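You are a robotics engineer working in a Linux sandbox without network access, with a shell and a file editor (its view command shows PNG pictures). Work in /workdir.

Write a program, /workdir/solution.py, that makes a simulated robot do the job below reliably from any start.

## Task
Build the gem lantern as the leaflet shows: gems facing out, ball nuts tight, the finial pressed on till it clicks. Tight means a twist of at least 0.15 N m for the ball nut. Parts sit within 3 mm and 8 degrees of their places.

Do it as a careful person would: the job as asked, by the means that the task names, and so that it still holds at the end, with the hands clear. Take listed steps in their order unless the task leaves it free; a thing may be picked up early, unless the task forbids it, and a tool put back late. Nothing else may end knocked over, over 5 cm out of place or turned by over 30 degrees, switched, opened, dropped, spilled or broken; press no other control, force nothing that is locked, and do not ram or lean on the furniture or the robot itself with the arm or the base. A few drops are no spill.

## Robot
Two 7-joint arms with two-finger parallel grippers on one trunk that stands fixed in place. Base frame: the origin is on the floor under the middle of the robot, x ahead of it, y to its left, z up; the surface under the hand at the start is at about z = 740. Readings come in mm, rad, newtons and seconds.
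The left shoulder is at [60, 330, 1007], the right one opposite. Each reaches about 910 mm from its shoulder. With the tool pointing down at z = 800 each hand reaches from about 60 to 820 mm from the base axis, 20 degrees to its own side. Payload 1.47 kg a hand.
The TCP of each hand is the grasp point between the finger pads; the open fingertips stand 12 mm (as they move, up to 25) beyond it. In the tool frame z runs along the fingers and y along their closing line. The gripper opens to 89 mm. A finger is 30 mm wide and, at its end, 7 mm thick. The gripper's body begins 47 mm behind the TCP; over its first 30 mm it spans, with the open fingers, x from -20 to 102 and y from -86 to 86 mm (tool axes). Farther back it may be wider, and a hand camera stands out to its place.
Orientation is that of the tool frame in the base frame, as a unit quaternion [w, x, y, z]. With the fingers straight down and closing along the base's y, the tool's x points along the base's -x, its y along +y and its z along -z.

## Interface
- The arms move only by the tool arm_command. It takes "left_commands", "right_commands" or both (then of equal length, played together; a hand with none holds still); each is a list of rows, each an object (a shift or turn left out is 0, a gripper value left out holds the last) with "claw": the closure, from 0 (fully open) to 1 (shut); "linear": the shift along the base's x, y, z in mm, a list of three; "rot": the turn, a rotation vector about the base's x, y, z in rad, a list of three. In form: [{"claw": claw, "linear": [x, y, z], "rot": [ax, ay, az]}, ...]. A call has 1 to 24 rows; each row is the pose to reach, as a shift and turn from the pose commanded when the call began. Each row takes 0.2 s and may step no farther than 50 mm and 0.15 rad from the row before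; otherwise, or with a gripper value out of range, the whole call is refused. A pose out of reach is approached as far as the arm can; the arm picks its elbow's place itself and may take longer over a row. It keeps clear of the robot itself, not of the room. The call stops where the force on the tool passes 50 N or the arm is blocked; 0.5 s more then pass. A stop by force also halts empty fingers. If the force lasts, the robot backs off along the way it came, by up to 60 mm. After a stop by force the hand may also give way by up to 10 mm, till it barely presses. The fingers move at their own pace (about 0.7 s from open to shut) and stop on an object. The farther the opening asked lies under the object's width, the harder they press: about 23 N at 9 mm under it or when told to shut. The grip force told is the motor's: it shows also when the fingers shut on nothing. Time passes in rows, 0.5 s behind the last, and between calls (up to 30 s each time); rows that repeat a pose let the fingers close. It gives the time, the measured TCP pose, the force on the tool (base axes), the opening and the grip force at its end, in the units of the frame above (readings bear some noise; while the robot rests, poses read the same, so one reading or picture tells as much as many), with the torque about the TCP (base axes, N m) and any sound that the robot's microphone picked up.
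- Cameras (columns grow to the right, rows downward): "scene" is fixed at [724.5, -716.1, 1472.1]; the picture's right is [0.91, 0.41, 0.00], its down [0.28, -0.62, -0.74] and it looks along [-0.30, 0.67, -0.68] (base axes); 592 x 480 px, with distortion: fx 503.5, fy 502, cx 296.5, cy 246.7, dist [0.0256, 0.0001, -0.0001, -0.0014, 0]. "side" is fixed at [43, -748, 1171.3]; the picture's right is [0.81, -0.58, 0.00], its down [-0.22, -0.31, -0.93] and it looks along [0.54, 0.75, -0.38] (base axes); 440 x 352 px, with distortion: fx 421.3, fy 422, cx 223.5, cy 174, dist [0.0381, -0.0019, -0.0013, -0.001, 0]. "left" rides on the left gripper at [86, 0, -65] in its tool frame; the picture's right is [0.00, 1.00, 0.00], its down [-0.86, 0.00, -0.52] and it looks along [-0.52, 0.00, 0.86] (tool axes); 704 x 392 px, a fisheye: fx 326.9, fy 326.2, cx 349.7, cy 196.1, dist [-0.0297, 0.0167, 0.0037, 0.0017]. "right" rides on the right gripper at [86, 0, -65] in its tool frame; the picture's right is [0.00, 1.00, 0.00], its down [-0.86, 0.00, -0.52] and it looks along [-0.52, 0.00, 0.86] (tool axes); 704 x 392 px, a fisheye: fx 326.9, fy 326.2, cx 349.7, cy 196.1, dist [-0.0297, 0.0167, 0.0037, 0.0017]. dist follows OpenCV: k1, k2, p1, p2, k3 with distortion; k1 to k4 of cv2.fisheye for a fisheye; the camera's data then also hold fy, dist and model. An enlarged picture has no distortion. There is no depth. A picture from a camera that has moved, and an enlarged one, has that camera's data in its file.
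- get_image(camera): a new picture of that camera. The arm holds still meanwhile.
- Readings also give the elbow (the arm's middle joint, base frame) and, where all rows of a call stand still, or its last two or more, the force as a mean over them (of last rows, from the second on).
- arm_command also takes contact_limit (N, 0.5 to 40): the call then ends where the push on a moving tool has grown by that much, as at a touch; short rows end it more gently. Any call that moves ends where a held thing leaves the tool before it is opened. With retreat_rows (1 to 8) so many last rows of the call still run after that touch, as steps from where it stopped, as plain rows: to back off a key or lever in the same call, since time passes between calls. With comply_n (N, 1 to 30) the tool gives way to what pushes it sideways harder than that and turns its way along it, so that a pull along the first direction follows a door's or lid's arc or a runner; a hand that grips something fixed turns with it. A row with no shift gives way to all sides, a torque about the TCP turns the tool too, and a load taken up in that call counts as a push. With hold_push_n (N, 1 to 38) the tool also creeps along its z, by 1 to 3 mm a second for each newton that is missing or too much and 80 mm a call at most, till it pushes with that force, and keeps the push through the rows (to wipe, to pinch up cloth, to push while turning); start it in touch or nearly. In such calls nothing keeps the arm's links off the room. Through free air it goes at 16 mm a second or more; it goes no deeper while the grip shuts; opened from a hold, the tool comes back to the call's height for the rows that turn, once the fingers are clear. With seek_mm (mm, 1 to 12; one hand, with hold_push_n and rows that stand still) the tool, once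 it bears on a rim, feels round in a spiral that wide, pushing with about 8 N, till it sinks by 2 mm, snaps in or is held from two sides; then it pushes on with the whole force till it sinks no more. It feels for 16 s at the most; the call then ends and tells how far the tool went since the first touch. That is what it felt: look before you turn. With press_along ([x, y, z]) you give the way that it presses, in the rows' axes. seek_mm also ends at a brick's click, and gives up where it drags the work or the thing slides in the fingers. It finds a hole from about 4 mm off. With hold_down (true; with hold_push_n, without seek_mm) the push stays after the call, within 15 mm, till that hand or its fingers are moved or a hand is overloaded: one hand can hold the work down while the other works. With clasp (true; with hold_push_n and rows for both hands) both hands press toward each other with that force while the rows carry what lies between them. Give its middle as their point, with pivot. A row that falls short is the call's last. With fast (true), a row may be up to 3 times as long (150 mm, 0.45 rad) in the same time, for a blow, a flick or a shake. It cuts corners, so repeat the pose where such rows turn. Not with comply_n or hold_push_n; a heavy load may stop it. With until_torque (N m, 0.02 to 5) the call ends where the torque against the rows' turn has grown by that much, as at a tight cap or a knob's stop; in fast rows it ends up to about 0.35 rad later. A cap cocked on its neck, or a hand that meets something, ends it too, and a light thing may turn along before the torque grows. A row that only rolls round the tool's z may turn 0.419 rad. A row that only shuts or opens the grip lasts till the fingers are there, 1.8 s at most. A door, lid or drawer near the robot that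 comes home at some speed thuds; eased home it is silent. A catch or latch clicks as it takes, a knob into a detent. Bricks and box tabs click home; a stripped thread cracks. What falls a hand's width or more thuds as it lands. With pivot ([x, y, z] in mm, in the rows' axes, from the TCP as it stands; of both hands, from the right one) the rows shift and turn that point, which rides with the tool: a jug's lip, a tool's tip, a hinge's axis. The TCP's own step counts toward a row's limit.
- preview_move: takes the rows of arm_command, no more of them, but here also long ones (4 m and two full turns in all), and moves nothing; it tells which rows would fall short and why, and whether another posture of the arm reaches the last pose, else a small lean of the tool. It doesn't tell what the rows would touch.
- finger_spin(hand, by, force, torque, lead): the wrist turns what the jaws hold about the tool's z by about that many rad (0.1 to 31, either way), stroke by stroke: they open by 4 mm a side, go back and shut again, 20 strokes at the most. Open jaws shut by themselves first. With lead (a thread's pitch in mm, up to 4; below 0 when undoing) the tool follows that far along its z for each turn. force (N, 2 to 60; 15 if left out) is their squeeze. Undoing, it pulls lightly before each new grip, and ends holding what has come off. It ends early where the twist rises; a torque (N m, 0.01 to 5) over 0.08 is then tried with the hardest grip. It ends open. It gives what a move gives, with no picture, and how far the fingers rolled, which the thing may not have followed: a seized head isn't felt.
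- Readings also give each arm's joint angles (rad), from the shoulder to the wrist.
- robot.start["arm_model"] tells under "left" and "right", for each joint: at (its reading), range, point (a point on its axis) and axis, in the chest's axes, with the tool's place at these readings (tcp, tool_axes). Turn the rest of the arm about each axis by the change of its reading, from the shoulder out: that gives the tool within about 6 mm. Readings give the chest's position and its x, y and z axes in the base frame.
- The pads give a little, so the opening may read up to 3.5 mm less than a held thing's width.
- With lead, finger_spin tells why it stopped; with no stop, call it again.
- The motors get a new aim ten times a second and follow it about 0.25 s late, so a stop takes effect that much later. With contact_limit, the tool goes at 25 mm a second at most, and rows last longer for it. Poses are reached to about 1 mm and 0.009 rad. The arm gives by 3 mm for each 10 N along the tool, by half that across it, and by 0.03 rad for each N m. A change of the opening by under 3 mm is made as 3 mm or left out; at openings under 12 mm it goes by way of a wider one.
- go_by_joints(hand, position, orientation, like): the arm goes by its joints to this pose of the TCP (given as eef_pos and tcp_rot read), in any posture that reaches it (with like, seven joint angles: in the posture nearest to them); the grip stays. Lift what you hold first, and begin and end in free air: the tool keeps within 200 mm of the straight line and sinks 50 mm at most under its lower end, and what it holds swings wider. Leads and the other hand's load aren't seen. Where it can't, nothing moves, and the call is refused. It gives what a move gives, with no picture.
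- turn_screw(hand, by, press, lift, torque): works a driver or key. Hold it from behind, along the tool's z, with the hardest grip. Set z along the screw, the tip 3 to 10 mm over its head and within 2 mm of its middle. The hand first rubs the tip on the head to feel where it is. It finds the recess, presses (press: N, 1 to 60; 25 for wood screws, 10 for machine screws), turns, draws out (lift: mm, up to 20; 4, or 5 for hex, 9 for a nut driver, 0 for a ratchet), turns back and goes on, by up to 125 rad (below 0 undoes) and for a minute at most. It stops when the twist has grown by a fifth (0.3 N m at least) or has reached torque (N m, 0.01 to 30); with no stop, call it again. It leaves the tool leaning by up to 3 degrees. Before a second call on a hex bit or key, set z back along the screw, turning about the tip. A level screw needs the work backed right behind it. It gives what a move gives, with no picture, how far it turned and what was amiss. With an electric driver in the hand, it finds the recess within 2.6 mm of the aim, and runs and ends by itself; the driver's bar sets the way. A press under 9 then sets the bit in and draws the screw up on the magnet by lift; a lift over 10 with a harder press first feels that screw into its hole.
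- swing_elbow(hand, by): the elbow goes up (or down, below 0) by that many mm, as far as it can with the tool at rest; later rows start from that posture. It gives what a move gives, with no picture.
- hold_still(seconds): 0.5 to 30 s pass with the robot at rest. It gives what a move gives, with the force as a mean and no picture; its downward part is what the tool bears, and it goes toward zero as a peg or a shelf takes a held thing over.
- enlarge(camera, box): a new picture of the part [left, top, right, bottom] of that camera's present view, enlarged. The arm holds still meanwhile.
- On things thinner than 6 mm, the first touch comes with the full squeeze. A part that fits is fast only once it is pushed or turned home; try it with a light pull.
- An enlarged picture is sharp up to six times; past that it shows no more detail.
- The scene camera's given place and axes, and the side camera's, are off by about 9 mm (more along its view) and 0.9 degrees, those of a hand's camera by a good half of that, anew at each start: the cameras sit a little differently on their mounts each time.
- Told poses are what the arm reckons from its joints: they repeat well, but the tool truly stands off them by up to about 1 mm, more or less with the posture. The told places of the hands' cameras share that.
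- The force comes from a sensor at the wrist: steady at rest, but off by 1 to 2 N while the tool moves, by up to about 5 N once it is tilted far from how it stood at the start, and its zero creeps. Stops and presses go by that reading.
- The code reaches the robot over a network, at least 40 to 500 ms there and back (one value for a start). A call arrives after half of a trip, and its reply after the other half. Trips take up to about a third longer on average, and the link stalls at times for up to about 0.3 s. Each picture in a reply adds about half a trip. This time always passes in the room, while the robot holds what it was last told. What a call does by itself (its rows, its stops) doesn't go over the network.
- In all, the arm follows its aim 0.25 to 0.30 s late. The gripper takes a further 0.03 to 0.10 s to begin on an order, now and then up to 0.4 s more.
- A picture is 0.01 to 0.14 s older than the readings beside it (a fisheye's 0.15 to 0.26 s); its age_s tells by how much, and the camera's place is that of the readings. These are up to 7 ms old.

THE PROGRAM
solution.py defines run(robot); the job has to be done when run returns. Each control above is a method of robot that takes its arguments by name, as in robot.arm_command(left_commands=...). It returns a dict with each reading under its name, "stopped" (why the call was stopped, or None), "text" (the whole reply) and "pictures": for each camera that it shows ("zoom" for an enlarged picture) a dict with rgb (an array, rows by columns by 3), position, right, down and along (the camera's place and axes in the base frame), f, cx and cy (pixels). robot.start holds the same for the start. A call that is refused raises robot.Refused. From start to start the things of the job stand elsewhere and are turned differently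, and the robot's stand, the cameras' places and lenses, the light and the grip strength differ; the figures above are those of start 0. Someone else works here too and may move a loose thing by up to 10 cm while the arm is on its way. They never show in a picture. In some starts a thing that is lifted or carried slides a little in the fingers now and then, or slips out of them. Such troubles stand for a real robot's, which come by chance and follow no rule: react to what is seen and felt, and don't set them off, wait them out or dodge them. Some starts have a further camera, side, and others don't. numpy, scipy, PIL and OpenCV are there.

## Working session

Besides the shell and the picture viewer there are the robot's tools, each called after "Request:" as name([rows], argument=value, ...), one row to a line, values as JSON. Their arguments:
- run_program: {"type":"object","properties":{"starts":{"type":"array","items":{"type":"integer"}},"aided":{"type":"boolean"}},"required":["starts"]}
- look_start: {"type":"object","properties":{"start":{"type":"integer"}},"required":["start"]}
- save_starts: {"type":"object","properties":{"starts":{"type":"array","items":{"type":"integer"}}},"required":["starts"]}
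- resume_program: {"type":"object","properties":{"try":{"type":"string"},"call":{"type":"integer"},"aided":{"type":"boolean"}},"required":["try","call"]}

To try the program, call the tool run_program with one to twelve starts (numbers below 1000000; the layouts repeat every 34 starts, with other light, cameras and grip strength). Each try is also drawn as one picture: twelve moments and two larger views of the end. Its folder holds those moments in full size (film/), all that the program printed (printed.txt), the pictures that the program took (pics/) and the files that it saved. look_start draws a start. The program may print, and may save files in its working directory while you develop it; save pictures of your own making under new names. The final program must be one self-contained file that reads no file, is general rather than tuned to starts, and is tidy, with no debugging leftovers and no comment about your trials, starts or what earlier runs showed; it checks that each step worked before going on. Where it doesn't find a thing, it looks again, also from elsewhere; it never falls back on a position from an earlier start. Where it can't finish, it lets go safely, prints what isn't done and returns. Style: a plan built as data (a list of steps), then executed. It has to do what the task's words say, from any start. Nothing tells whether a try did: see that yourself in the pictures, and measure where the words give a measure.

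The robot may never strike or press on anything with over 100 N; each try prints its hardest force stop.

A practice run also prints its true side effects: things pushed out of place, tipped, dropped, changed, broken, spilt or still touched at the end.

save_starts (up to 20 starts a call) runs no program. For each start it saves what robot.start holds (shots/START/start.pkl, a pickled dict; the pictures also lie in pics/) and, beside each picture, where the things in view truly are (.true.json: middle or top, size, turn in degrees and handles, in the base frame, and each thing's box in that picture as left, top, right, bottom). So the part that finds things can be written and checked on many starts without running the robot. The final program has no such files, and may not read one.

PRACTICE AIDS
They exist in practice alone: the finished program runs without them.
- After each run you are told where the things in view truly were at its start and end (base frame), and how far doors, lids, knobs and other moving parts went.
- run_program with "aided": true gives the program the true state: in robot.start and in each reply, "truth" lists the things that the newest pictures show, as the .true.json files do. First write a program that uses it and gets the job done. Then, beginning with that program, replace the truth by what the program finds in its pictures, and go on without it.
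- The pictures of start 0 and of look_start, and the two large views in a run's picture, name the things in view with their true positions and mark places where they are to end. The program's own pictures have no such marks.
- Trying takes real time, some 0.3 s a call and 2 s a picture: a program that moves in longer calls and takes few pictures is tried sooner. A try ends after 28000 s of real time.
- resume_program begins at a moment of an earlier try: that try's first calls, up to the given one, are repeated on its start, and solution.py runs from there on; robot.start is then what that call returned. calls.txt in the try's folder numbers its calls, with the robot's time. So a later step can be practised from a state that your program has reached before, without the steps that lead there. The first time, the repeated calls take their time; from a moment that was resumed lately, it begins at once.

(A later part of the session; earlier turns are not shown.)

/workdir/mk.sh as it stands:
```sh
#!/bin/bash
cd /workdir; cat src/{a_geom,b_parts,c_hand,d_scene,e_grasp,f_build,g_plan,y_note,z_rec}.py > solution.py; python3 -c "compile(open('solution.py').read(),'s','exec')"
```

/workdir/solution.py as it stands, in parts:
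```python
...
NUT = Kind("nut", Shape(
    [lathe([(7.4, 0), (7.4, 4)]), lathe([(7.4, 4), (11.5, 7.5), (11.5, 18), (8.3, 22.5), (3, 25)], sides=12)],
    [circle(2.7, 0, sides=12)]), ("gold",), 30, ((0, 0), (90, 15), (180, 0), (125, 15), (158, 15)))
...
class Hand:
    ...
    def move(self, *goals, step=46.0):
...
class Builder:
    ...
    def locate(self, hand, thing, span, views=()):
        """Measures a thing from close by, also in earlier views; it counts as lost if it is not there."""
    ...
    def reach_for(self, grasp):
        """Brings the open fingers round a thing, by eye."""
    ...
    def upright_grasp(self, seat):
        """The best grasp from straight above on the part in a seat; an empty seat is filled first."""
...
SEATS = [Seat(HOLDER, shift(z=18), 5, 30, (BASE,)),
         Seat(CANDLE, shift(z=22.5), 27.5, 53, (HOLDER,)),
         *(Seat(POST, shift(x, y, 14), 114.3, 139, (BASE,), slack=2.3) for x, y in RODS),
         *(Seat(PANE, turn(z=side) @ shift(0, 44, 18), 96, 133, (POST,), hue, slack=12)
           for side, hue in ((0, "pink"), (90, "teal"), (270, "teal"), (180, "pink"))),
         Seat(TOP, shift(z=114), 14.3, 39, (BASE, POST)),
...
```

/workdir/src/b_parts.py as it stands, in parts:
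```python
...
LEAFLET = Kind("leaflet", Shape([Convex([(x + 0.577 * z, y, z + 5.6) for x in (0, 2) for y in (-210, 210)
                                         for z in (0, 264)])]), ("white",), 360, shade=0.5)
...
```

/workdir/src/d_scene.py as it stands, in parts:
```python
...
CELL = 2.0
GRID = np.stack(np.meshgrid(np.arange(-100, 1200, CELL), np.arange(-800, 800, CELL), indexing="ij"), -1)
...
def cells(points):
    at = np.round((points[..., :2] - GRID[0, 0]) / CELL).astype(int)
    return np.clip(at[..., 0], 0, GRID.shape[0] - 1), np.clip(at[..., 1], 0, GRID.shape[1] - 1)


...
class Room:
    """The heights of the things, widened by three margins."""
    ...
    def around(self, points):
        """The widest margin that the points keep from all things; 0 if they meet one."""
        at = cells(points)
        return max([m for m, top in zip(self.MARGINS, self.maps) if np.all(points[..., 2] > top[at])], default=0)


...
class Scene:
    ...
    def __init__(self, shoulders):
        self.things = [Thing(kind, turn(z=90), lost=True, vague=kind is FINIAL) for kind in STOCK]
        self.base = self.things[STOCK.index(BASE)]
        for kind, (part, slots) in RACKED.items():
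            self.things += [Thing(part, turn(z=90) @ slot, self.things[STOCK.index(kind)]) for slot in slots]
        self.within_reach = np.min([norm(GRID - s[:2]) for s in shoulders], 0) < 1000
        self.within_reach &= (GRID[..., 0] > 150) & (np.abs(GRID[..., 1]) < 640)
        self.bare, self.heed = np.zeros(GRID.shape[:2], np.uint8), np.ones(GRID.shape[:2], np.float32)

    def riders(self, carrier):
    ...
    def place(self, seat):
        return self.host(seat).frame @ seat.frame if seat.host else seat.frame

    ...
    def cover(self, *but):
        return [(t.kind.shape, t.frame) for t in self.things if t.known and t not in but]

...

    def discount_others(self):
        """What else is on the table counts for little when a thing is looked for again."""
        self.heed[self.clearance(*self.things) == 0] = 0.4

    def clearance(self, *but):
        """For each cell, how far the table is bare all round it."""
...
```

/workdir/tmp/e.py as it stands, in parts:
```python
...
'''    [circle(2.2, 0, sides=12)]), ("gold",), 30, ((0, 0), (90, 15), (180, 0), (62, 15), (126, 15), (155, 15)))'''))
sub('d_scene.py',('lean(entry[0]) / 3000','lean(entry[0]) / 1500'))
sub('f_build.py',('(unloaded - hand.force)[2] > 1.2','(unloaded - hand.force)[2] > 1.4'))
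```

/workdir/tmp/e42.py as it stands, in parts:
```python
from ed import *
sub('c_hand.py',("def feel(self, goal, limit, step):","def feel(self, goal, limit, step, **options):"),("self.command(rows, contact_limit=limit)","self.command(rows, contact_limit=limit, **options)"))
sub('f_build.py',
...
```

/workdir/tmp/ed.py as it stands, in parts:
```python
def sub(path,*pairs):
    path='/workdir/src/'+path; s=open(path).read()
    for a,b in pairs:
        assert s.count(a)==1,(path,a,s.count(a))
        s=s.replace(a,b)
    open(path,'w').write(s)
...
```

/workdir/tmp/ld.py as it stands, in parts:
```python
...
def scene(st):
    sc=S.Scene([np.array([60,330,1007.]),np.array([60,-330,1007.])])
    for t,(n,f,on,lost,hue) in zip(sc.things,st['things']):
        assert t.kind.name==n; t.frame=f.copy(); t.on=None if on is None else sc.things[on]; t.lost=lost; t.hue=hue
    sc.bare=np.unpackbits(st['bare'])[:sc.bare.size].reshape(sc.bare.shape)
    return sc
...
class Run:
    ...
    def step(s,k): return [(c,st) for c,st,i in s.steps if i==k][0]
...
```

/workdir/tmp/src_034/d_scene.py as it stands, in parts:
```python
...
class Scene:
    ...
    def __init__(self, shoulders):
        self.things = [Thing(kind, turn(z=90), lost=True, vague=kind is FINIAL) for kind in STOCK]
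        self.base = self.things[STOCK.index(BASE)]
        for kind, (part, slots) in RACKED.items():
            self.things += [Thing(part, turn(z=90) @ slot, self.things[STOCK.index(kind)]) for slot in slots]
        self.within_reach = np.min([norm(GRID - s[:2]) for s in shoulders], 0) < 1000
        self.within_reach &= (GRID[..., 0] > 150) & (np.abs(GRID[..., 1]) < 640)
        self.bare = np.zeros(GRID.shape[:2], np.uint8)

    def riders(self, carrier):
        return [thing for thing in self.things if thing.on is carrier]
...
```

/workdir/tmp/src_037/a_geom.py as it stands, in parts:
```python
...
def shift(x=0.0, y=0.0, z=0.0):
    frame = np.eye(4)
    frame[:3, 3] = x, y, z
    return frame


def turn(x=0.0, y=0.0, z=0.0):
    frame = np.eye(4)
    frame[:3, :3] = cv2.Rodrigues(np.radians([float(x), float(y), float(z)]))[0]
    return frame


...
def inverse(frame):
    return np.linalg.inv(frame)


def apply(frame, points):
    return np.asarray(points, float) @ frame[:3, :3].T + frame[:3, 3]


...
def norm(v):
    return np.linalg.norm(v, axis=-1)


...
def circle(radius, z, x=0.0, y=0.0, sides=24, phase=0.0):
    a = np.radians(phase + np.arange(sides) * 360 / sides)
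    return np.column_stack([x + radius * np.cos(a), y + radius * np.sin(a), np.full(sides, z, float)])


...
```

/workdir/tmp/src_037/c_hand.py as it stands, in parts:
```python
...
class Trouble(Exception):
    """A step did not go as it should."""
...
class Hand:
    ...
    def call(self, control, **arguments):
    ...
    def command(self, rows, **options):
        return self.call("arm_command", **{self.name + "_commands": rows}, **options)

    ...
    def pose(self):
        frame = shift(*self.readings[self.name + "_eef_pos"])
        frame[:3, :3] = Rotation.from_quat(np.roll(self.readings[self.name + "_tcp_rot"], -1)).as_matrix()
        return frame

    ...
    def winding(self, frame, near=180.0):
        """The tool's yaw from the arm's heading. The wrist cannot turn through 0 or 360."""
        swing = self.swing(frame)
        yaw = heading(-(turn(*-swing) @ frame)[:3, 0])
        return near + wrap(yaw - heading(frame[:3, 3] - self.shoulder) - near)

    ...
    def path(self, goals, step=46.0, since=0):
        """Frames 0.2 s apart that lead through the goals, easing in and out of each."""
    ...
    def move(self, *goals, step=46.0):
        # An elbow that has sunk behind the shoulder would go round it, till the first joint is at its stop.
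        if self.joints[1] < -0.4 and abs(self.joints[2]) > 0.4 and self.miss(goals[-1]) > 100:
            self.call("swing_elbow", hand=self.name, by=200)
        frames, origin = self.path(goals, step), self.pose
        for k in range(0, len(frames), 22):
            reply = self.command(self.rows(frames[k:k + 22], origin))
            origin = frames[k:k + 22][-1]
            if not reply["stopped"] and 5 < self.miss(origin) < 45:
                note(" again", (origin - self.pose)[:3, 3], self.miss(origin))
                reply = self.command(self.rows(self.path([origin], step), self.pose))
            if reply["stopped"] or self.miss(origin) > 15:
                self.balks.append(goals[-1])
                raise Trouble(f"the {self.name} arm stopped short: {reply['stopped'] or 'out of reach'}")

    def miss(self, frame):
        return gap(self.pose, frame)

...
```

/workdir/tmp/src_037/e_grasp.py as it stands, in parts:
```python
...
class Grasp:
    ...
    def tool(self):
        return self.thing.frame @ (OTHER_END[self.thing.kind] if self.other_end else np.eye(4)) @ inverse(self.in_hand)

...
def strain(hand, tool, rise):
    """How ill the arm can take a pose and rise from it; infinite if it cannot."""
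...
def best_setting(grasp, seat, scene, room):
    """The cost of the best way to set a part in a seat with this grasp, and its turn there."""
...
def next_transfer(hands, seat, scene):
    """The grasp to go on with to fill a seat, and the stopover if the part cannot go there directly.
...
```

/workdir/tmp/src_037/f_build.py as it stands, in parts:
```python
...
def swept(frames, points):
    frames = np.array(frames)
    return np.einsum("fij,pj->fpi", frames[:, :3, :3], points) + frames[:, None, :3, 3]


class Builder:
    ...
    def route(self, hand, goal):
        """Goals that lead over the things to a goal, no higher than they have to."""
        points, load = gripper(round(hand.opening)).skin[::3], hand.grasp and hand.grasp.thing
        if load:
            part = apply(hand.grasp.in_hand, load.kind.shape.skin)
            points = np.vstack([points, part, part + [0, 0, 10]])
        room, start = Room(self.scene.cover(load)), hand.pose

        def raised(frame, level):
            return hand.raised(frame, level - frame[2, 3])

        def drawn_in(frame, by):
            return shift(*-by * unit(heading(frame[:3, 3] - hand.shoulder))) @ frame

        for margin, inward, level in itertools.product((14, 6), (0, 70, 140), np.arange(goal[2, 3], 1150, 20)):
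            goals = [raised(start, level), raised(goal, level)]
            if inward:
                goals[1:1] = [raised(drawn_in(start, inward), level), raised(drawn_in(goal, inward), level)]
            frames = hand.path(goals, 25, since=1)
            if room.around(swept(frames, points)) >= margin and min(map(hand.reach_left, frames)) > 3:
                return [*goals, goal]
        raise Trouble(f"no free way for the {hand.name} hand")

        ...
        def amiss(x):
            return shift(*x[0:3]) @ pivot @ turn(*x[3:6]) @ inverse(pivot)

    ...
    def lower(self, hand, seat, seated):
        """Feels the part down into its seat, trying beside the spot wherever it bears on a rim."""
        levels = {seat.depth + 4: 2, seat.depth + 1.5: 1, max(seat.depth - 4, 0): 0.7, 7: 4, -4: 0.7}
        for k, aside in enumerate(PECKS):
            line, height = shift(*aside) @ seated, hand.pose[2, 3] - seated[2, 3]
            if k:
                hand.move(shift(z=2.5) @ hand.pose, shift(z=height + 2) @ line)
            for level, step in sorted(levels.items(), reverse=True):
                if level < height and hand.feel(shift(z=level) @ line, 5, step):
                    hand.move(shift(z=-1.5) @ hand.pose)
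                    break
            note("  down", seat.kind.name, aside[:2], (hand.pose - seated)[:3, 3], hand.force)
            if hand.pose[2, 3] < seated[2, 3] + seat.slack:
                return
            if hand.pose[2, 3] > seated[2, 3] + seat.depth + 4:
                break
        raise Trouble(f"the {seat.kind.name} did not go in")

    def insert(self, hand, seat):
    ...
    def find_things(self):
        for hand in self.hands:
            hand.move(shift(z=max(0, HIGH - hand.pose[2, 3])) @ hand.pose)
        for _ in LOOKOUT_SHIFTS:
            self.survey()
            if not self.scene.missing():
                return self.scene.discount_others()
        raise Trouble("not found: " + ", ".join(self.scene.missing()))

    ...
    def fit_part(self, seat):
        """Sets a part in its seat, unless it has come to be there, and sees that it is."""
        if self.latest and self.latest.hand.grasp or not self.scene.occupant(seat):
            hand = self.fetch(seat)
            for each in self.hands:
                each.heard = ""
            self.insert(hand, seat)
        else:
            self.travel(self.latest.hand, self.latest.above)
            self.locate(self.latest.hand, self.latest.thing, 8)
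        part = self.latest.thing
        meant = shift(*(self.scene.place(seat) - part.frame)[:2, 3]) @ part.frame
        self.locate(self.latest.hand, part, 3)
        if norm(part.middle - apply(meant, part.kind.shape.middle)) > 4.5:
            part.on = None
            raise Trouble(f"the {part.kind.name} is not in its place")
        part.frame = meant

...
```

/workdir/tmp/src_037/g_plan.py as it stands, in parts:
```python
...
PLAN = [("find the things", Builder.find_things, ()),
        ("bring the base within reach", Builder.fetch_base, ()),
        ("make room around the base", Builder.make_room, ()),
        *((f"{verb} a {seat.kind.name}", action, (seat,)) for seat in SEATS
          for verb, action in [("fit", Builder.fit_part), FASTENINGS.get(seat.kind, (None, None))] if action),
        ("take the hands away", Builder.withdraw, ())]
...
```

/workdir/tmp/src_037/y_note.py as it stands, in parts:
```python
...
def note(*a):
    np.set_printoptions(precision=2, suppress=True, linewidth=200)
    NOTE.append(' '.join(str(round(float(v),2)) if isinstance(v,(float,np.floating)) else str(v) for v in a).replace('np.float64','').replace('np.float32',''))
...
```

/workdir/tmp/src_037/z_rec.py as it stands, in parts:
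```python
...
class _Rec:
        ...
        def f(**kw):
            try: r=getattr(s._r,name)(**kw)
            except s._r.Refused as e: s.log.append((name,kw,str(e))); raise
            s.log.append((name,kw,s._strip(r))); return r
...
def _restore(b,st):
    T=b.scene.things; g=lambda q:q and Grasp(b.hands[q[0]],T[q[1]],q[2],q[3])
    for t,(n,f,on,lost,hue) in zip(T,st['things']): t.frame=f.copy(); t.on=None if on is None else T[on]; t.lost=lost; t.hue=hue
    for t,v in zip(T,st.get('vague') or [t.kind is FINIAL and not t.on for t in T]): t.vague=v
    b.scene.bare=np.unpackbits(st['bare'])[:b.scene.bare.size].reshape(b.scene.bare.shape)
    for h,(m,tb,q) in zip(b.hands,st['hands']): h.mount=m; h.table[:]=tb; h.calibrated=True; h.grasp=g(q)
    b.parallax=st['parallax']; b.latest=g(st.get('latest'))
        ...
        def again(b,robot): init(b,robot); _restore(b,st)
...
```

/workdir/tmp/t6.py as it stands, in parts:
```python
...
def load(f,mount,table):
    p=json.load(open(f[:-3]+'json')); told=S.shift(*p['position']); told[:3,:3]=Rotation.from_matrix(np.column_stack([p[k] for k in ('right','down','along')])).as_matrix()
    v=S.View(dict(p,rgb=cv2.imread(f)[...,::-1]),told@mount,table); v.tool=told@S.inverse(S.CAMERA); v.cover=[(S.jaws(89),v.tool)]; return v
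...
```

View /workdir/tmp/inland.png

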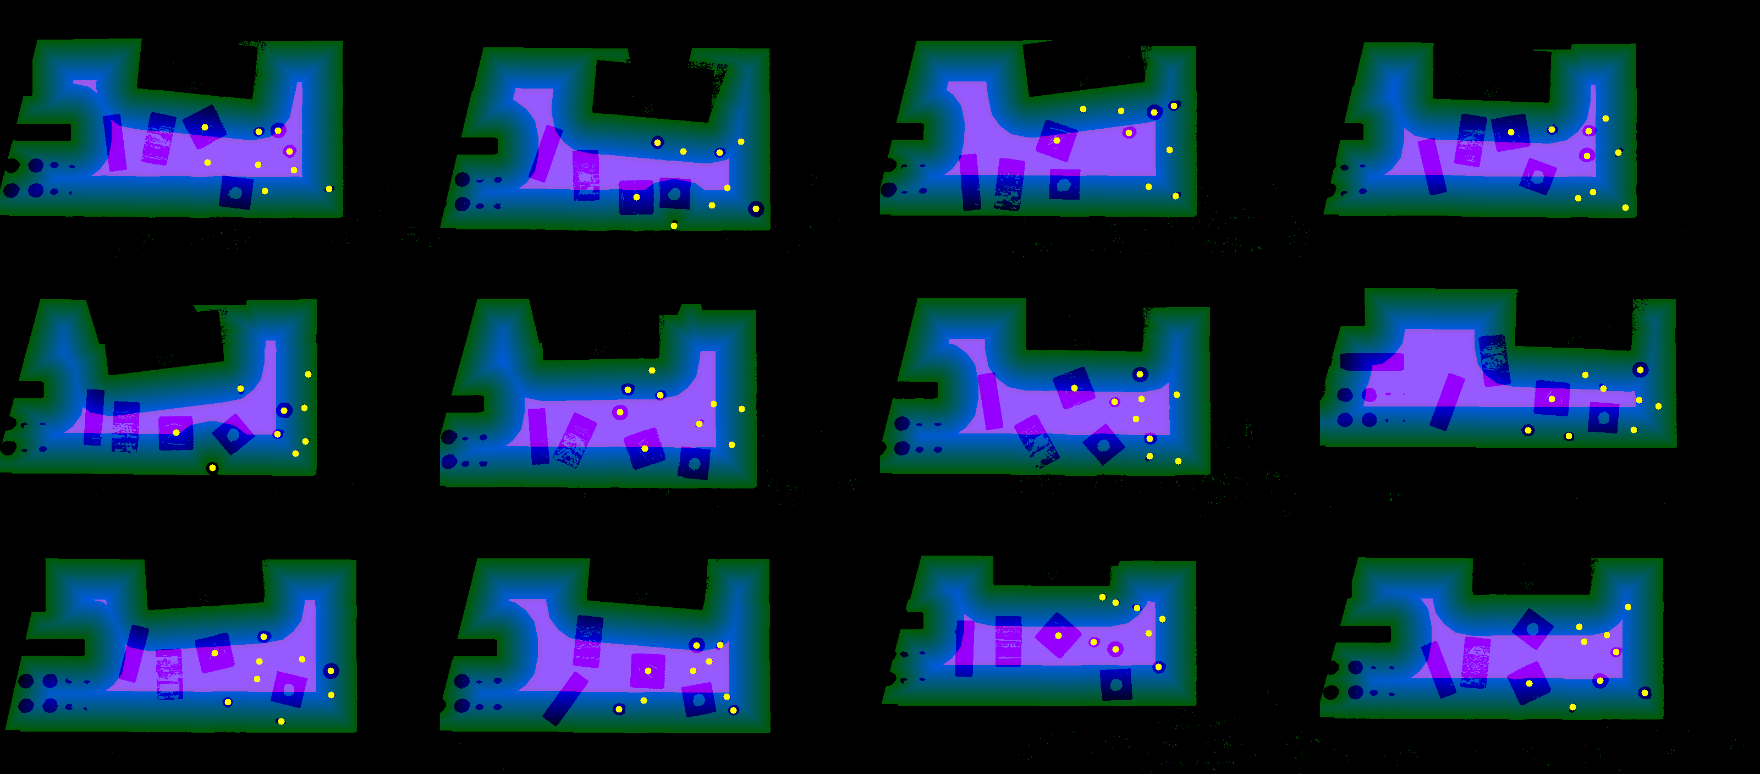

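```bash
cd /workdir/tmp && python3 - <<'E'
from ed import *
sub('c_hand.py',
('''            self.call("swing_elbow", hand=self.name, by=200)
''','''            if self.grasp:
                self.command([{"linear": [0, 0, 15]}])
            self.call("swing_elbow", hand=self.name, by=200)
'''))
sub('d_scene.py',
('''        self.bare, self.heed = np.zeros(GRID.shape[:2], np.uint8), np.ones(GRID.shape[:2], np.float32)
''','''        self.bare = np.zeros(GRID.shape[:2], np.uint8)
        self.heed, self.inland = np.ones((2, *GRID.shape[:2]), np.float32)
'''),
('''    def discount_others(self):
        """What else is on the table counts for little when a thing is looked for again."""
        self.heed[self.clearance(*self.things) == 0] = 0.4
''','''    def map_table(self):
        """Notes where the table ends, and what else is on it: that counts for little when a thing is looked for again."""
        self.heed[self.clearance(*self.things) == 0] = 0.4
        table = ndimage.binary_fill_holes(self.clearance(*(thing for thing in self.things if thing.kind is not LEAFLET)))
        self.inland = CELL * ndimage.distance_transform_edt(table)

    def steps_inland(self, point):
        """The steps from a point that gain room to the table's edge and the leaflet, best first."""
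        steps = np.vstack([circle(length, 0, sides=16) for length in (60, 110, 160)])
        gain = np.minimum(self.inland[cells(point + steps)], 170) - self.inland[cells(point)] - 0.5 * norm(steps)
        return steps[np.argsort(-gain)[:np.sum(gain > 10)]]
'''))
sub('f_build.py',
('self.scene.discount_others()','self.scene.map_table()'),
('''        """Goals that lead over the things to a goal, no higher than they have to."""
''','''        """Goals that lead over the things to a goal, no higher than they have to; a part is not raised at the edge."""
'''),
('''        room, start = Room(self.scene.cover(load)), hand.pose

        def raised''','''        room, lead = Room(self.scene.cover(load)), []

        def passable(goals, margin):
            frames = hand.path(goals, 25, since=1)
            return room.around(swept(frames, points)) >= margin and min(map(hand.reach_left, frames)) > 3

        def raised'''),
('''        for margin, inward, level in itertools.product((14, 6), (0, 70, 140), np.arange(goal[2, 3], 1150, 20)):
''','''        if load and not load.on and hand.miss(hand.grasp.taken_at) < 5:
            lifted = hand.raised(hand.pose, 50)
            ways = ([lifted, shift(*step) @ lifted] for step in self.scene.steps_inland(load.middle))
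            lead = next((way for way in ways if strain(hand, way[1], 50) < np.inf and passable(way, 14)), [])
            note(" inland", self.scene.inland[cells(load.middle)], lead and (lead[1] - lead[0])[:2, 3])
        start = lead[-1] if lead else hand.pose
        for margin, inward, level in itertools.product((14, 6), (0, 70, 140), np.arange(goal[2, 3], 1150, 20)):
'''),
('''            frames = hand.path(goals, 25, since=1)
            if room.around(swept(frames, points)) >= margin and min(map(hand.reach_left, frames)) > 3:
                return [*goals, goal]
''','''            if passable(goals, margin):
                return [*lead, *goals, goal]
'''),
('''        """Feels the part down into its seat, trying beside the spot wherever it bears on a rim."""
''','''        """Feels the part down into its seat, trying beside the spot wherever it bears on a rim.

        One that stops just short wherever it is tried may have slid in the fingers; that is left to the eye.
        """
'''),
('''        raise Trouble(f"the {seat.kind.name} did not go in")
''','''        if hand.pose[2, 3] > seated[2, 3] + min(seat.slack + 6, seat.depth / 3):
            raise Trouble(f"the {seat.kind.name} did not go in")
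'''),
('''        if norm(part.middle - apply(meant, part.kind.shape.middle)) > 4.5:
''','''        amiss = part.middle - apply(meant, part.kind.shape.middle)
        if norm(amiss) > 4.5 or amiss[2] > max(seat.slack, 2.4):
'''))
E
cd .. && ./mk.sh && cat src/z_rec.py && cat fake.py | head -60
```

```text
import pickle as _pickle, time as _time, base64 as _b64, zlib as _zlib, traceback as _tb
class _Rec:
    def __init__(s,robot):
        s._r=robot; s.start=robot.start; s.Refused=robot.Refused; s.log=[('start',{},s._strip(robot.start))]
    def _strip(s,r):
        r=dict(r); r['pictures']={c:{k:(v if k!='rgb' else v.shape) for k,v in p.items()} for c,p in (r.get('pictures') or {}).items()}; return r
    def __getattr__(s,name):
        def f(**kw):
            try: r=getattr(s._r,name)(**kw)
            except s._r.Refused as e: s.log.append((name,kw,str(e))); raise
            s.log.append((name,kw,s._strip(r))); return r
        return f
def _state(b):
    T=b.scene.things; g=lambda q:q and (b.hands.index(q.hand),T.index(q.thing),q.in_hand.copy(),q.width)
    return dict(things=[(t.kind.name,t.frame.copy(),T.index(t.on) if t.on else None,t.lost,t.hue) for t in T],vague=[t.vague for t in T],bare=np.packbits(b.scene.bare),
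        hands=[(h.mount.copy(),h.table.copy(),g(h.grasp)) for h in b.hands],parallax=b.parallax.copy(),latest=g(b.latest))
def _restore(b,st):
    T=b.scene.things; g=lambda q:q and Grasp(b.hands[q[0]],T[q[1]],q[2],q[3])
    for t,(n,f,on,lost,hue) in zip(T,st['things']): t.frame=f.copy(); t.on=None if on is None else T[on]; t.lost=lost; t.hue=hue
    for t,v in zip(T,st.get('vague') or [t.kind is FINIAL and not t.on for t in T]): t.vague=v
    b.scene.bare=np.unpackbits(st['bare'])[:b.scene.bare.size].reshape(b.scene.bare.shape)
    for h,(m,tb,q) in zip(b.hands,st['hands']): h.mount=m; h.table[:]=tb; h.calibrated=True; h.grasp=g(q)
    b.parallax=st['parallax']; b.latest=g(st.get('latest'))
_run=run; _carry=carry_out; _STEPS=[]; _RESUME=None; _FIRST=0
def carry_out(builder,action,arguments):
    _STEPS.append((len(builder.hands[0].robot.log)-1,_state(builder),_FIRST+len(_STEPS))); note('STEP',_STEPS[-1][2],_STEPS[-1][0],action.__name__,round(_time.process_time()))
    return _carry(builder,action,arguments)
def run(robot):
    global _FIRST
    r=_Rec(robot)
    if _RESUME:
        _FIRST,last,start,st=_pickle.loads(_zlib.decompress(_b64.b64decode(_RESUME)))
        r.start={**start,**robot.start,'pictures':{c:dict(p,rgb=np.zeros(p['rgb'],np.uint8)) for c,p in start['pictures'].items()}}
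        r.log[0]=('start',{},r._strip(r.start))
        PLAN[:]=PLAN[_FIRST:last]; init=Builder.__init__
        def again(b,robot): init(b,robot); _restore(b,st)
        Builder.__init__=again
    try: _run(r)
    except Exception: note('CRASH',_tb.format_exc()); raise
    finally:
        _pickle.dump(r.log,open('rec.pkl','wb')); _pickle.dump(_STEPS,open('steps.pkl','wb'))
        if 'NOTE' in globals(): open('notes.txt','w').write('\n'.join(NOTE)+'\n')
"""offline: replay a recorded survey, then a kinematic fake; checks the planner for crashes"""
```

```bash
cd /workdir/tmp && cat > t4.py <<'E'
from ld import *
import time
np.set_printoptions(precision=0,suppress=True)
for d in sys.argv[1:]:
    R=Run(d); start=R.log[0][2]
    class Rob: pass
    Rob.start={**start,'pictures':{c:dict(p,rgb=np.zeros(p['rgb'],np.uint8)) for c,p in start['pictures'].items()}}
    b=S.Builder(Rob()); S._restore(b,R.step(1)[1]); b.scene.map_table()
    for k in (3,4,13,14,16,18,20,22,23):
        S._restore(b,R.step(k)[1]); seat=S.PLAN[k][2][0]
        g,stop=S.next_transfer(b.hands,seat,b.scene); h=g.hand; n=h.name
        h.readings[n+'_eef_pos']=g.tool[:3,3]; h.readings[n+'_tcp_rot']=np.roll(Rotation.from_matrix(g.tool[:3,:3]).as_quat(),1); h.readings[n+'_gripper_width']=g.width
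        j=list(h.joints); j[6]=np.radians(h.winding(g.tool)-180)*h.roll_sense; h.readings[n+'_joint angles']=j
        h.grasp=g; g.taken_at=h.pose; seat=stop or seat
        _,spin=S.best_setting(g,seat,b.scene,S.Room(b.scene.cover(g.thing)))
        goal=S.shift(z=seat.hover)@b.scene.place(seat)@S.turn(z=spin)@S.inverse(g.in_hand); t0=time.time()
        goals=b.route(h,goal)
        print(d[-3:],seat.kind.name,n,'stop' if stop else '',g.tool[:3,3],int(b.scene.inland[S.cells(g.thing.middle)]),*[f[:3,3] for f in goals],round(time.time()-t0,1)); h.grasp=None
E
python3 t4.py 037_start382 037_start388 037_start379 2>&1 | cut -c1-220
```

```text
382 holder right stop [ 655.85 -106.94  771.41] 174 [ 655.85 -106.94  798.41] [480.   -30.   798.41] [480.   -30.   798.41] 0.2
382 candle right  [ 752.05 -268.74  800.1 ] 83 [ 752.05 -268.74  955.6 ] [624.61 155.71 955.6 ] [624.61 155.71 875.6 ] 0.4
382 top left  [468.26 126.53 768.05] 117 [468.26 126.53 921.05] [627.91 156.71 921.05] [627.91 156.71 921.05] 0.3
382 nut left  [ 460.39 -177.5   767.92] 110 [ 460.39 -177.5   817.92] [ 520.39 -177.5   817.92] [ 520.39 -177.5   920.92] [600.64 212.1  920.92] [600.64 212.1  920.92] 0.2
382 nut right  [ 593.02 -252.85  771.02] 98 [ 593.02 -252.85  821.02] [ 593.02 -192.85  821.02] [ 593.02 -192.85  924.02] [570.39 129.01 924.02] [570.39 129.01 924.02] 0.2
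382 nut left  [739.68  60.16 771.02] 67 [739.68  60.16 924.02] [652.46  99.17 924.02] [652.46  99.17 924.02] 0.3
382 nut left  [732.17 -75.31 772.2 ] 91 [732.17 -75.31 822.2 ] [672.17 -75.31 822.2 ] [672.17 -75.31 945.2 ] [678.86 180.49 945.2 ] [678.86 180.49 925.2 ] 0.3
382 dome right  [ 729.16 -199.13  772.8 ] 115 [ 729.16 -199.13  822.8 ] [ 673.73 -176.17  822.8 ] [ 673.73 -176.17  935.8 ] [625.14 154.25 935.8 ] [625.14 154.25 935.8 ] 0.3
382 finial right  [ 423.43 -266.78  770.39] 78 [ 423.43 -266.78  820.39] [ 501.21 -188.99  820.39] [ 501.21 -188.99  963.91] [620.76 136.82 963.91] [620.76 136.82 963.91] 0.3
388 holder left  [375.06  26.91 771.41] 31 [375.06  26.91 821.41] [522.88 -34.32 821.41] [522.88 -34.32 859.41] [503.26 158.5  859.41] [503.26 158.5  819.41] 0.3
388 candle right  [ 497.24 -210.29  795.72] 144 [ 497.24 -210.29  871.22] [502.28 159.26 871.22] [502.28 159.26 871.22] 0.6
388 top left  [494.99 -49.71 768.05] 146 [494.99 -49.71 921.05] [503.24 158.94 921.05] [503.24 158.94 921.05] 0.5
388 nut left  [ 427.51 -274.66  771.02] 78 [ 427.51 -274.66  821.02] [ 505.29 -196.88  821.02] [ 505.29 -196.88  924.02] [545.06 203.16 924.02] [545.06 203.16 924.02] 0.3
388 nut right  [ 594.27 -307.31  767.92] 46 [ 594.27 -307.31  817.92] [ 636.36 -205.68  817.92] [ 636.36 -205.68  920.92] [457.92 203.9  920.92] [457.92 203.9  920.92] 0.3
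388 nut right  [ 472.57 -312.84  767.92] 42 [ 472.57 -312.84  817.92] [ 533.8  -165.02  817.92] [ 533.8  -165.02  920.92] [462.09 115.88 920.92] [462.09 115.88 920.92] 0.2
388 nut right  [ 716.6  -321.92  767.92] 32 [ 716.6  -321.92  817.92] [ 655.37 -174.1   817.92] [ 655.37 -174.1   920.92] [549.53 119.48 920.92] [549.53 119.48 920.92] 0.5
388 dome right  [ 584.04 -233.58  769.59] 120 [ 584.04 -233.58  819.59] [ 561.08 -178.15  819.59] [ 561.08 -178.15  932.59] [502.63 160.64 932.59] [502.63 160.64 932.59] 0.3
388 finial right stop [663.1  -76.73 766.15] 117 [663.1  -76.73 816.15] [ 620.68 -119.15  816.15] [ 620.68 -119.15  816.15] [431.     6.   797.15] [431.     6.   797.15] 0.2
379 holder left  [620.72   8.5  771.41] 87 [620.72   8.5  821.41] [560.72   8.5  821.41] [560.72   8.5  919.41] [421.99  84.7  919.41] [421.99  84.7  819.41] 0.3
379 candle right  [ 583.26 -217.75  795.72] 116 [ 583.26 -217.75  845.72] [ 523.26 -217.75  845.72] [ 523.26 -217.75  951.22] [421.29  85.98 951.22] [421.29  85.98 871.22] 0.4
379 top left  [434.13 -54.71 768.05] 134 [434.13 -54.71 921.05] [421.4   85.34 921.05] [421.4   85.34 921.05] 0.3
379 nut left  [ 391.99 -189.7   767.92] 94 [ 391.99 -189.7   817.92] [ 451.99 -189.7   817.92] [ 451.99 -189.7   920.92] [465.07 130.55 920.92] [465.07 130.55 920.92] 0.5
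379 nut right  [ 456.12 -246.41  767.92] 156 [ 456.12 -246.41  920.92] [377.35 128.87 920.92] [377.35 128.87 920.92] 0.6
379 nut right  [ 624.01 -295.46  767.92] 106 [ 624.01 -295.46  920.92] [380.31  41.23 920.92] [380.31  41.23 920.92] 0.2
379 nut right  [587.03 -86.56 767.92] 110 [587.03 -86.56 817.92] [527.03 -86.56 817.92] [527.03 -86.56 920.92] [467.89  43.49 920.92] [467.89  43.49 920.92] 0.2
379 dome right  [ 379.25 -349.92  769.59] 54 [ 379.25 -349.92  819.59] [ 492.39 -236.78  819.59] [ 492.39 -236.78  932.59] [420.91  85.02 932.59] [420.91  85.02 932.59] 0.3
379 finial left  [311.07 -49.96 770.43] 20 [311.07 -49.96 820.43] [ 458.89 -111.19  820.43] [ 458.89 -111.19  962.11] [436.25  99.37 962.11] [436.25  99.37 962.11] 0.3
```

```bash
cd /workdir && cat res.py; ls runs/037_start398 | grep -v '^d[0-9]'; python3 - <<'E'
import pickle,glob,collections,re
C=collections.Counter()
for d in sorted(glob.glob('runs/03[5-7]*')):
    for n,k,r in pickle.load(open(d+'/rec.pkl','rb')):
        if isinstance(r,dict) and 'heard:' in r.get('text',''): C[(n,r['text'].partition('heard:')[2].split('\n')[0].strip())]+=1
print(C)
E
./mk.sh && python3 res.py 037_start398 22 23 && cat >> solution.py <<'E'
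def retry(b):
    def yaw(r,p):
        return [(round(t['yaw'],1),round(t['centre'][2],2)) for t in r.get('truth',[]) if 'nut' in t['name'] and norm(np.array(t['centre'])-p)<15]
    for seat in [s for s in SEATS if s.kind is NUT]:
        for tq in (0.15,0.18):
            g=b.upright_grasp(seat); h=g.hand; b.reach_for(g); y0=yaw(h.readings,g.thing.middle)
            r=h.call("finger_spin",hand=h.name,by=2,force=15,torque=tq,lead=0.8)
            h.move(g.above); b.locate(h,g.thing,4)
            print(tq,y0,yaw(h.readings,g.thing.middle),r['text'].split('chest axes')[1].split('\n',1)[-1].replace('\n',' | '))
PLAN[22]=('retry',retry,())
E
```

```text
# res.py run step [last] [as_step]: appends the state before that step to solution.py; prints the call to resume at
import sys,pickle,glob,zlib,base64,os
d=glob.glob('/workdir/runs/'+sys.argv[1])[0]; k=int(sys.argv[2]); last=int(sys.argv[3]) if len(sys.argv)>3 else 99
if os.path.exists(d+'/steps.pkl'): call,st=[(c,s) for c,s,i in pickle.load(open(d+'/steps.pkl','rb')) if i==k][0]
else: call,st=pickle.load(open(d+'/cap.pkl','rb'))['steps'][k]
start=pickle.load(open(d+'/rec.pkl','rb'))[0][2]
first=int(sys.argv[4]) if len(sys.argv)>4 else k
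open('/workdir/solution.py','a').write('\n_RESUME=%r\n'%base64.b64encode(zlib.compress(pickle.dumps((first,last,start,st)))))
print(os.path.basename(d),'call',call+len(open(d+'/calls.txt').readlines())-len(pickle.load(open(d+'/rec.pkl','rb')))+1)
calls.txt
film
film.png
notes.txt
pics
printed.txt
rec.pkl
solution.py
steps.pkl
Counter({('arm_command', 'snap'): 32, ('arm_command', 'thud'): 3, ('swing_elbow', 'thud'): 1, ('arm_command', 'thud, thud'): 1})
037_start398 call 734
```

Request:
resume_program(try="037_start398", call=734, aided=true)

```text
start 398: the program ran to its end; ended at 2157 s after 111 calls; force stops 0; side effects: none; picture: runs/038_start398/film.png
truly, at the start (base frame, mm): lantern base middle [639.0, 18.0, 804.0], turned 13.0 degrees; grooved post middle [562.0, 334.0, 802.0], turned -104.0 degrees; gem pane middle [486.0, 181.0, 793.0], turned -88.0 degrees; grooved post middle [612.0, 321.0, 802.0], turned -104.0 degrees; gem pane middle [534.0, 183.0, 793.0], turned -88.0 degrees; grooved post middle [662.0, 308.0, 802.0], turned -104.0 degrees; gem pane middle [630.0, 186.0, 793.0], turned -88.0 degrees; grooved post middle [712.0, 295.0, 802.0], turned -104.0 degrees; gem pane middle [582.0, 184.0, 793.0], turned -88.0 degrees; votive holder middle [698.0, -160.0, 756.0], turned -149.0 degrees; votive candle middle [460.0, -28.0, 779.0], turned -150.0 degrees; lantern top middle [505.0, -251.0, 749.0], turned 76.0 degrees; lantern dome middle [574.0, -404.0, 762.0], turned -18.0 degrees; ball nut middle [617.0, -300.0, 752.0], turned -143.0 degrees; ball nut middle [486.0, -406.0, 752.0], turned -171.0 degrees; ball nut middle [545.0, -135.0, 752.0], turned -34.0 degrees
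truly, at the end (base frame, mm): lantern base middle [586.0, 48.0, 804.0], turned 13.0 degrees; grooved post middle [533.0, 81.0, 804.0], turned -79.0 degrees; gem pane middle [596.0, 3.0, 805.0], turned 13.0 degrees; grooved post middle [619.0, 101.0, 804.0], turned -76.0 degrees; gem pane middle [542.0, 37.0, 805.0], turned -76.0 degrees; grooved post middle [553.0, -5.0, 804.0], turned -78.0 degrees; gem pane middle [576.0, 92.0, 805.0], turned -166.0 degrees; grooved post middle [639.0, 15.0, 804.0], turned -77.0 degrees; gem pane middle [630.0, 58.0, 805.0], turned 103.0 degrees; votive holder middle [586.0, 48.0, 774.0], turned -136.0 degrees; votive candle middle [586.0, 48.0, 801.0], turned -122.0 degrees; lantern top middle [586.0, 48.0, 863.0], turned 103.0 degrees; lantern dome middle [574.0, -404.0, 762.0], turned -18.0 degrees; ball nut middle [553.0, -5.0, 871.0], turned -163.0 degrees; ball nut middle [533.0, 81.0, 871.0], turned -172.0 degrees; ball nut middle [619.0, 101.0, 871.0], turned -34.0 degrees
0.15 [(-32.0, 871.0)] [(-34.0, 871.0)] fingers rolled: 0.017 | strokes: 2 | stopped: the twist at the wrist rose to the torque asked for
0.18 [(-34.0, 871.0)] [(-34.0, 871.0)] fingers rolled: 0.017 | strokes: 2 | stopped: the twist at the wrist rose to the torque asked for
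0.15 [(-172.0, 871.0)] [(-172.0, 871.0)] fingers rolled: 0.017 | strokes: 2 | stopped: the twist at the wrist rose to the torque asked for
0.18 [(-172.0, 871.0)] [(-173.0, 871.0)] fingers rolled: 0.017 | strokes: 2 | stopped: the twist at the wrist rose to the torque asked for
0.15 [(-162.0, 871.0)] [(-163.0, 871.0)] fingers rolled: 0.367 | strokes: 2 | stopped: the twist at the wrist rose to the torque asked for
0.18 [(-163.0, 871.0)] [(-163.0, 871.0)] fingers rolled: 0.0 | strokes: 2 | stopped: the twist at the wrist rose to the torque asked for
0.15 [] [] fingers rolled: 0.017 | strokes: 2 | stopped: the twist at the wrist rose to the torque asked for
0.18 [] [] fingers rolled: 0.017 | strokes: 2 | stopped: the twist at the wrist rose to the torque asked for
The lantern is built.
```

```bash
cd /workdir && ./mk.sh && cp -r src tmp/src_039 && python3 -c "import solution"
```

```text
(no output)
```

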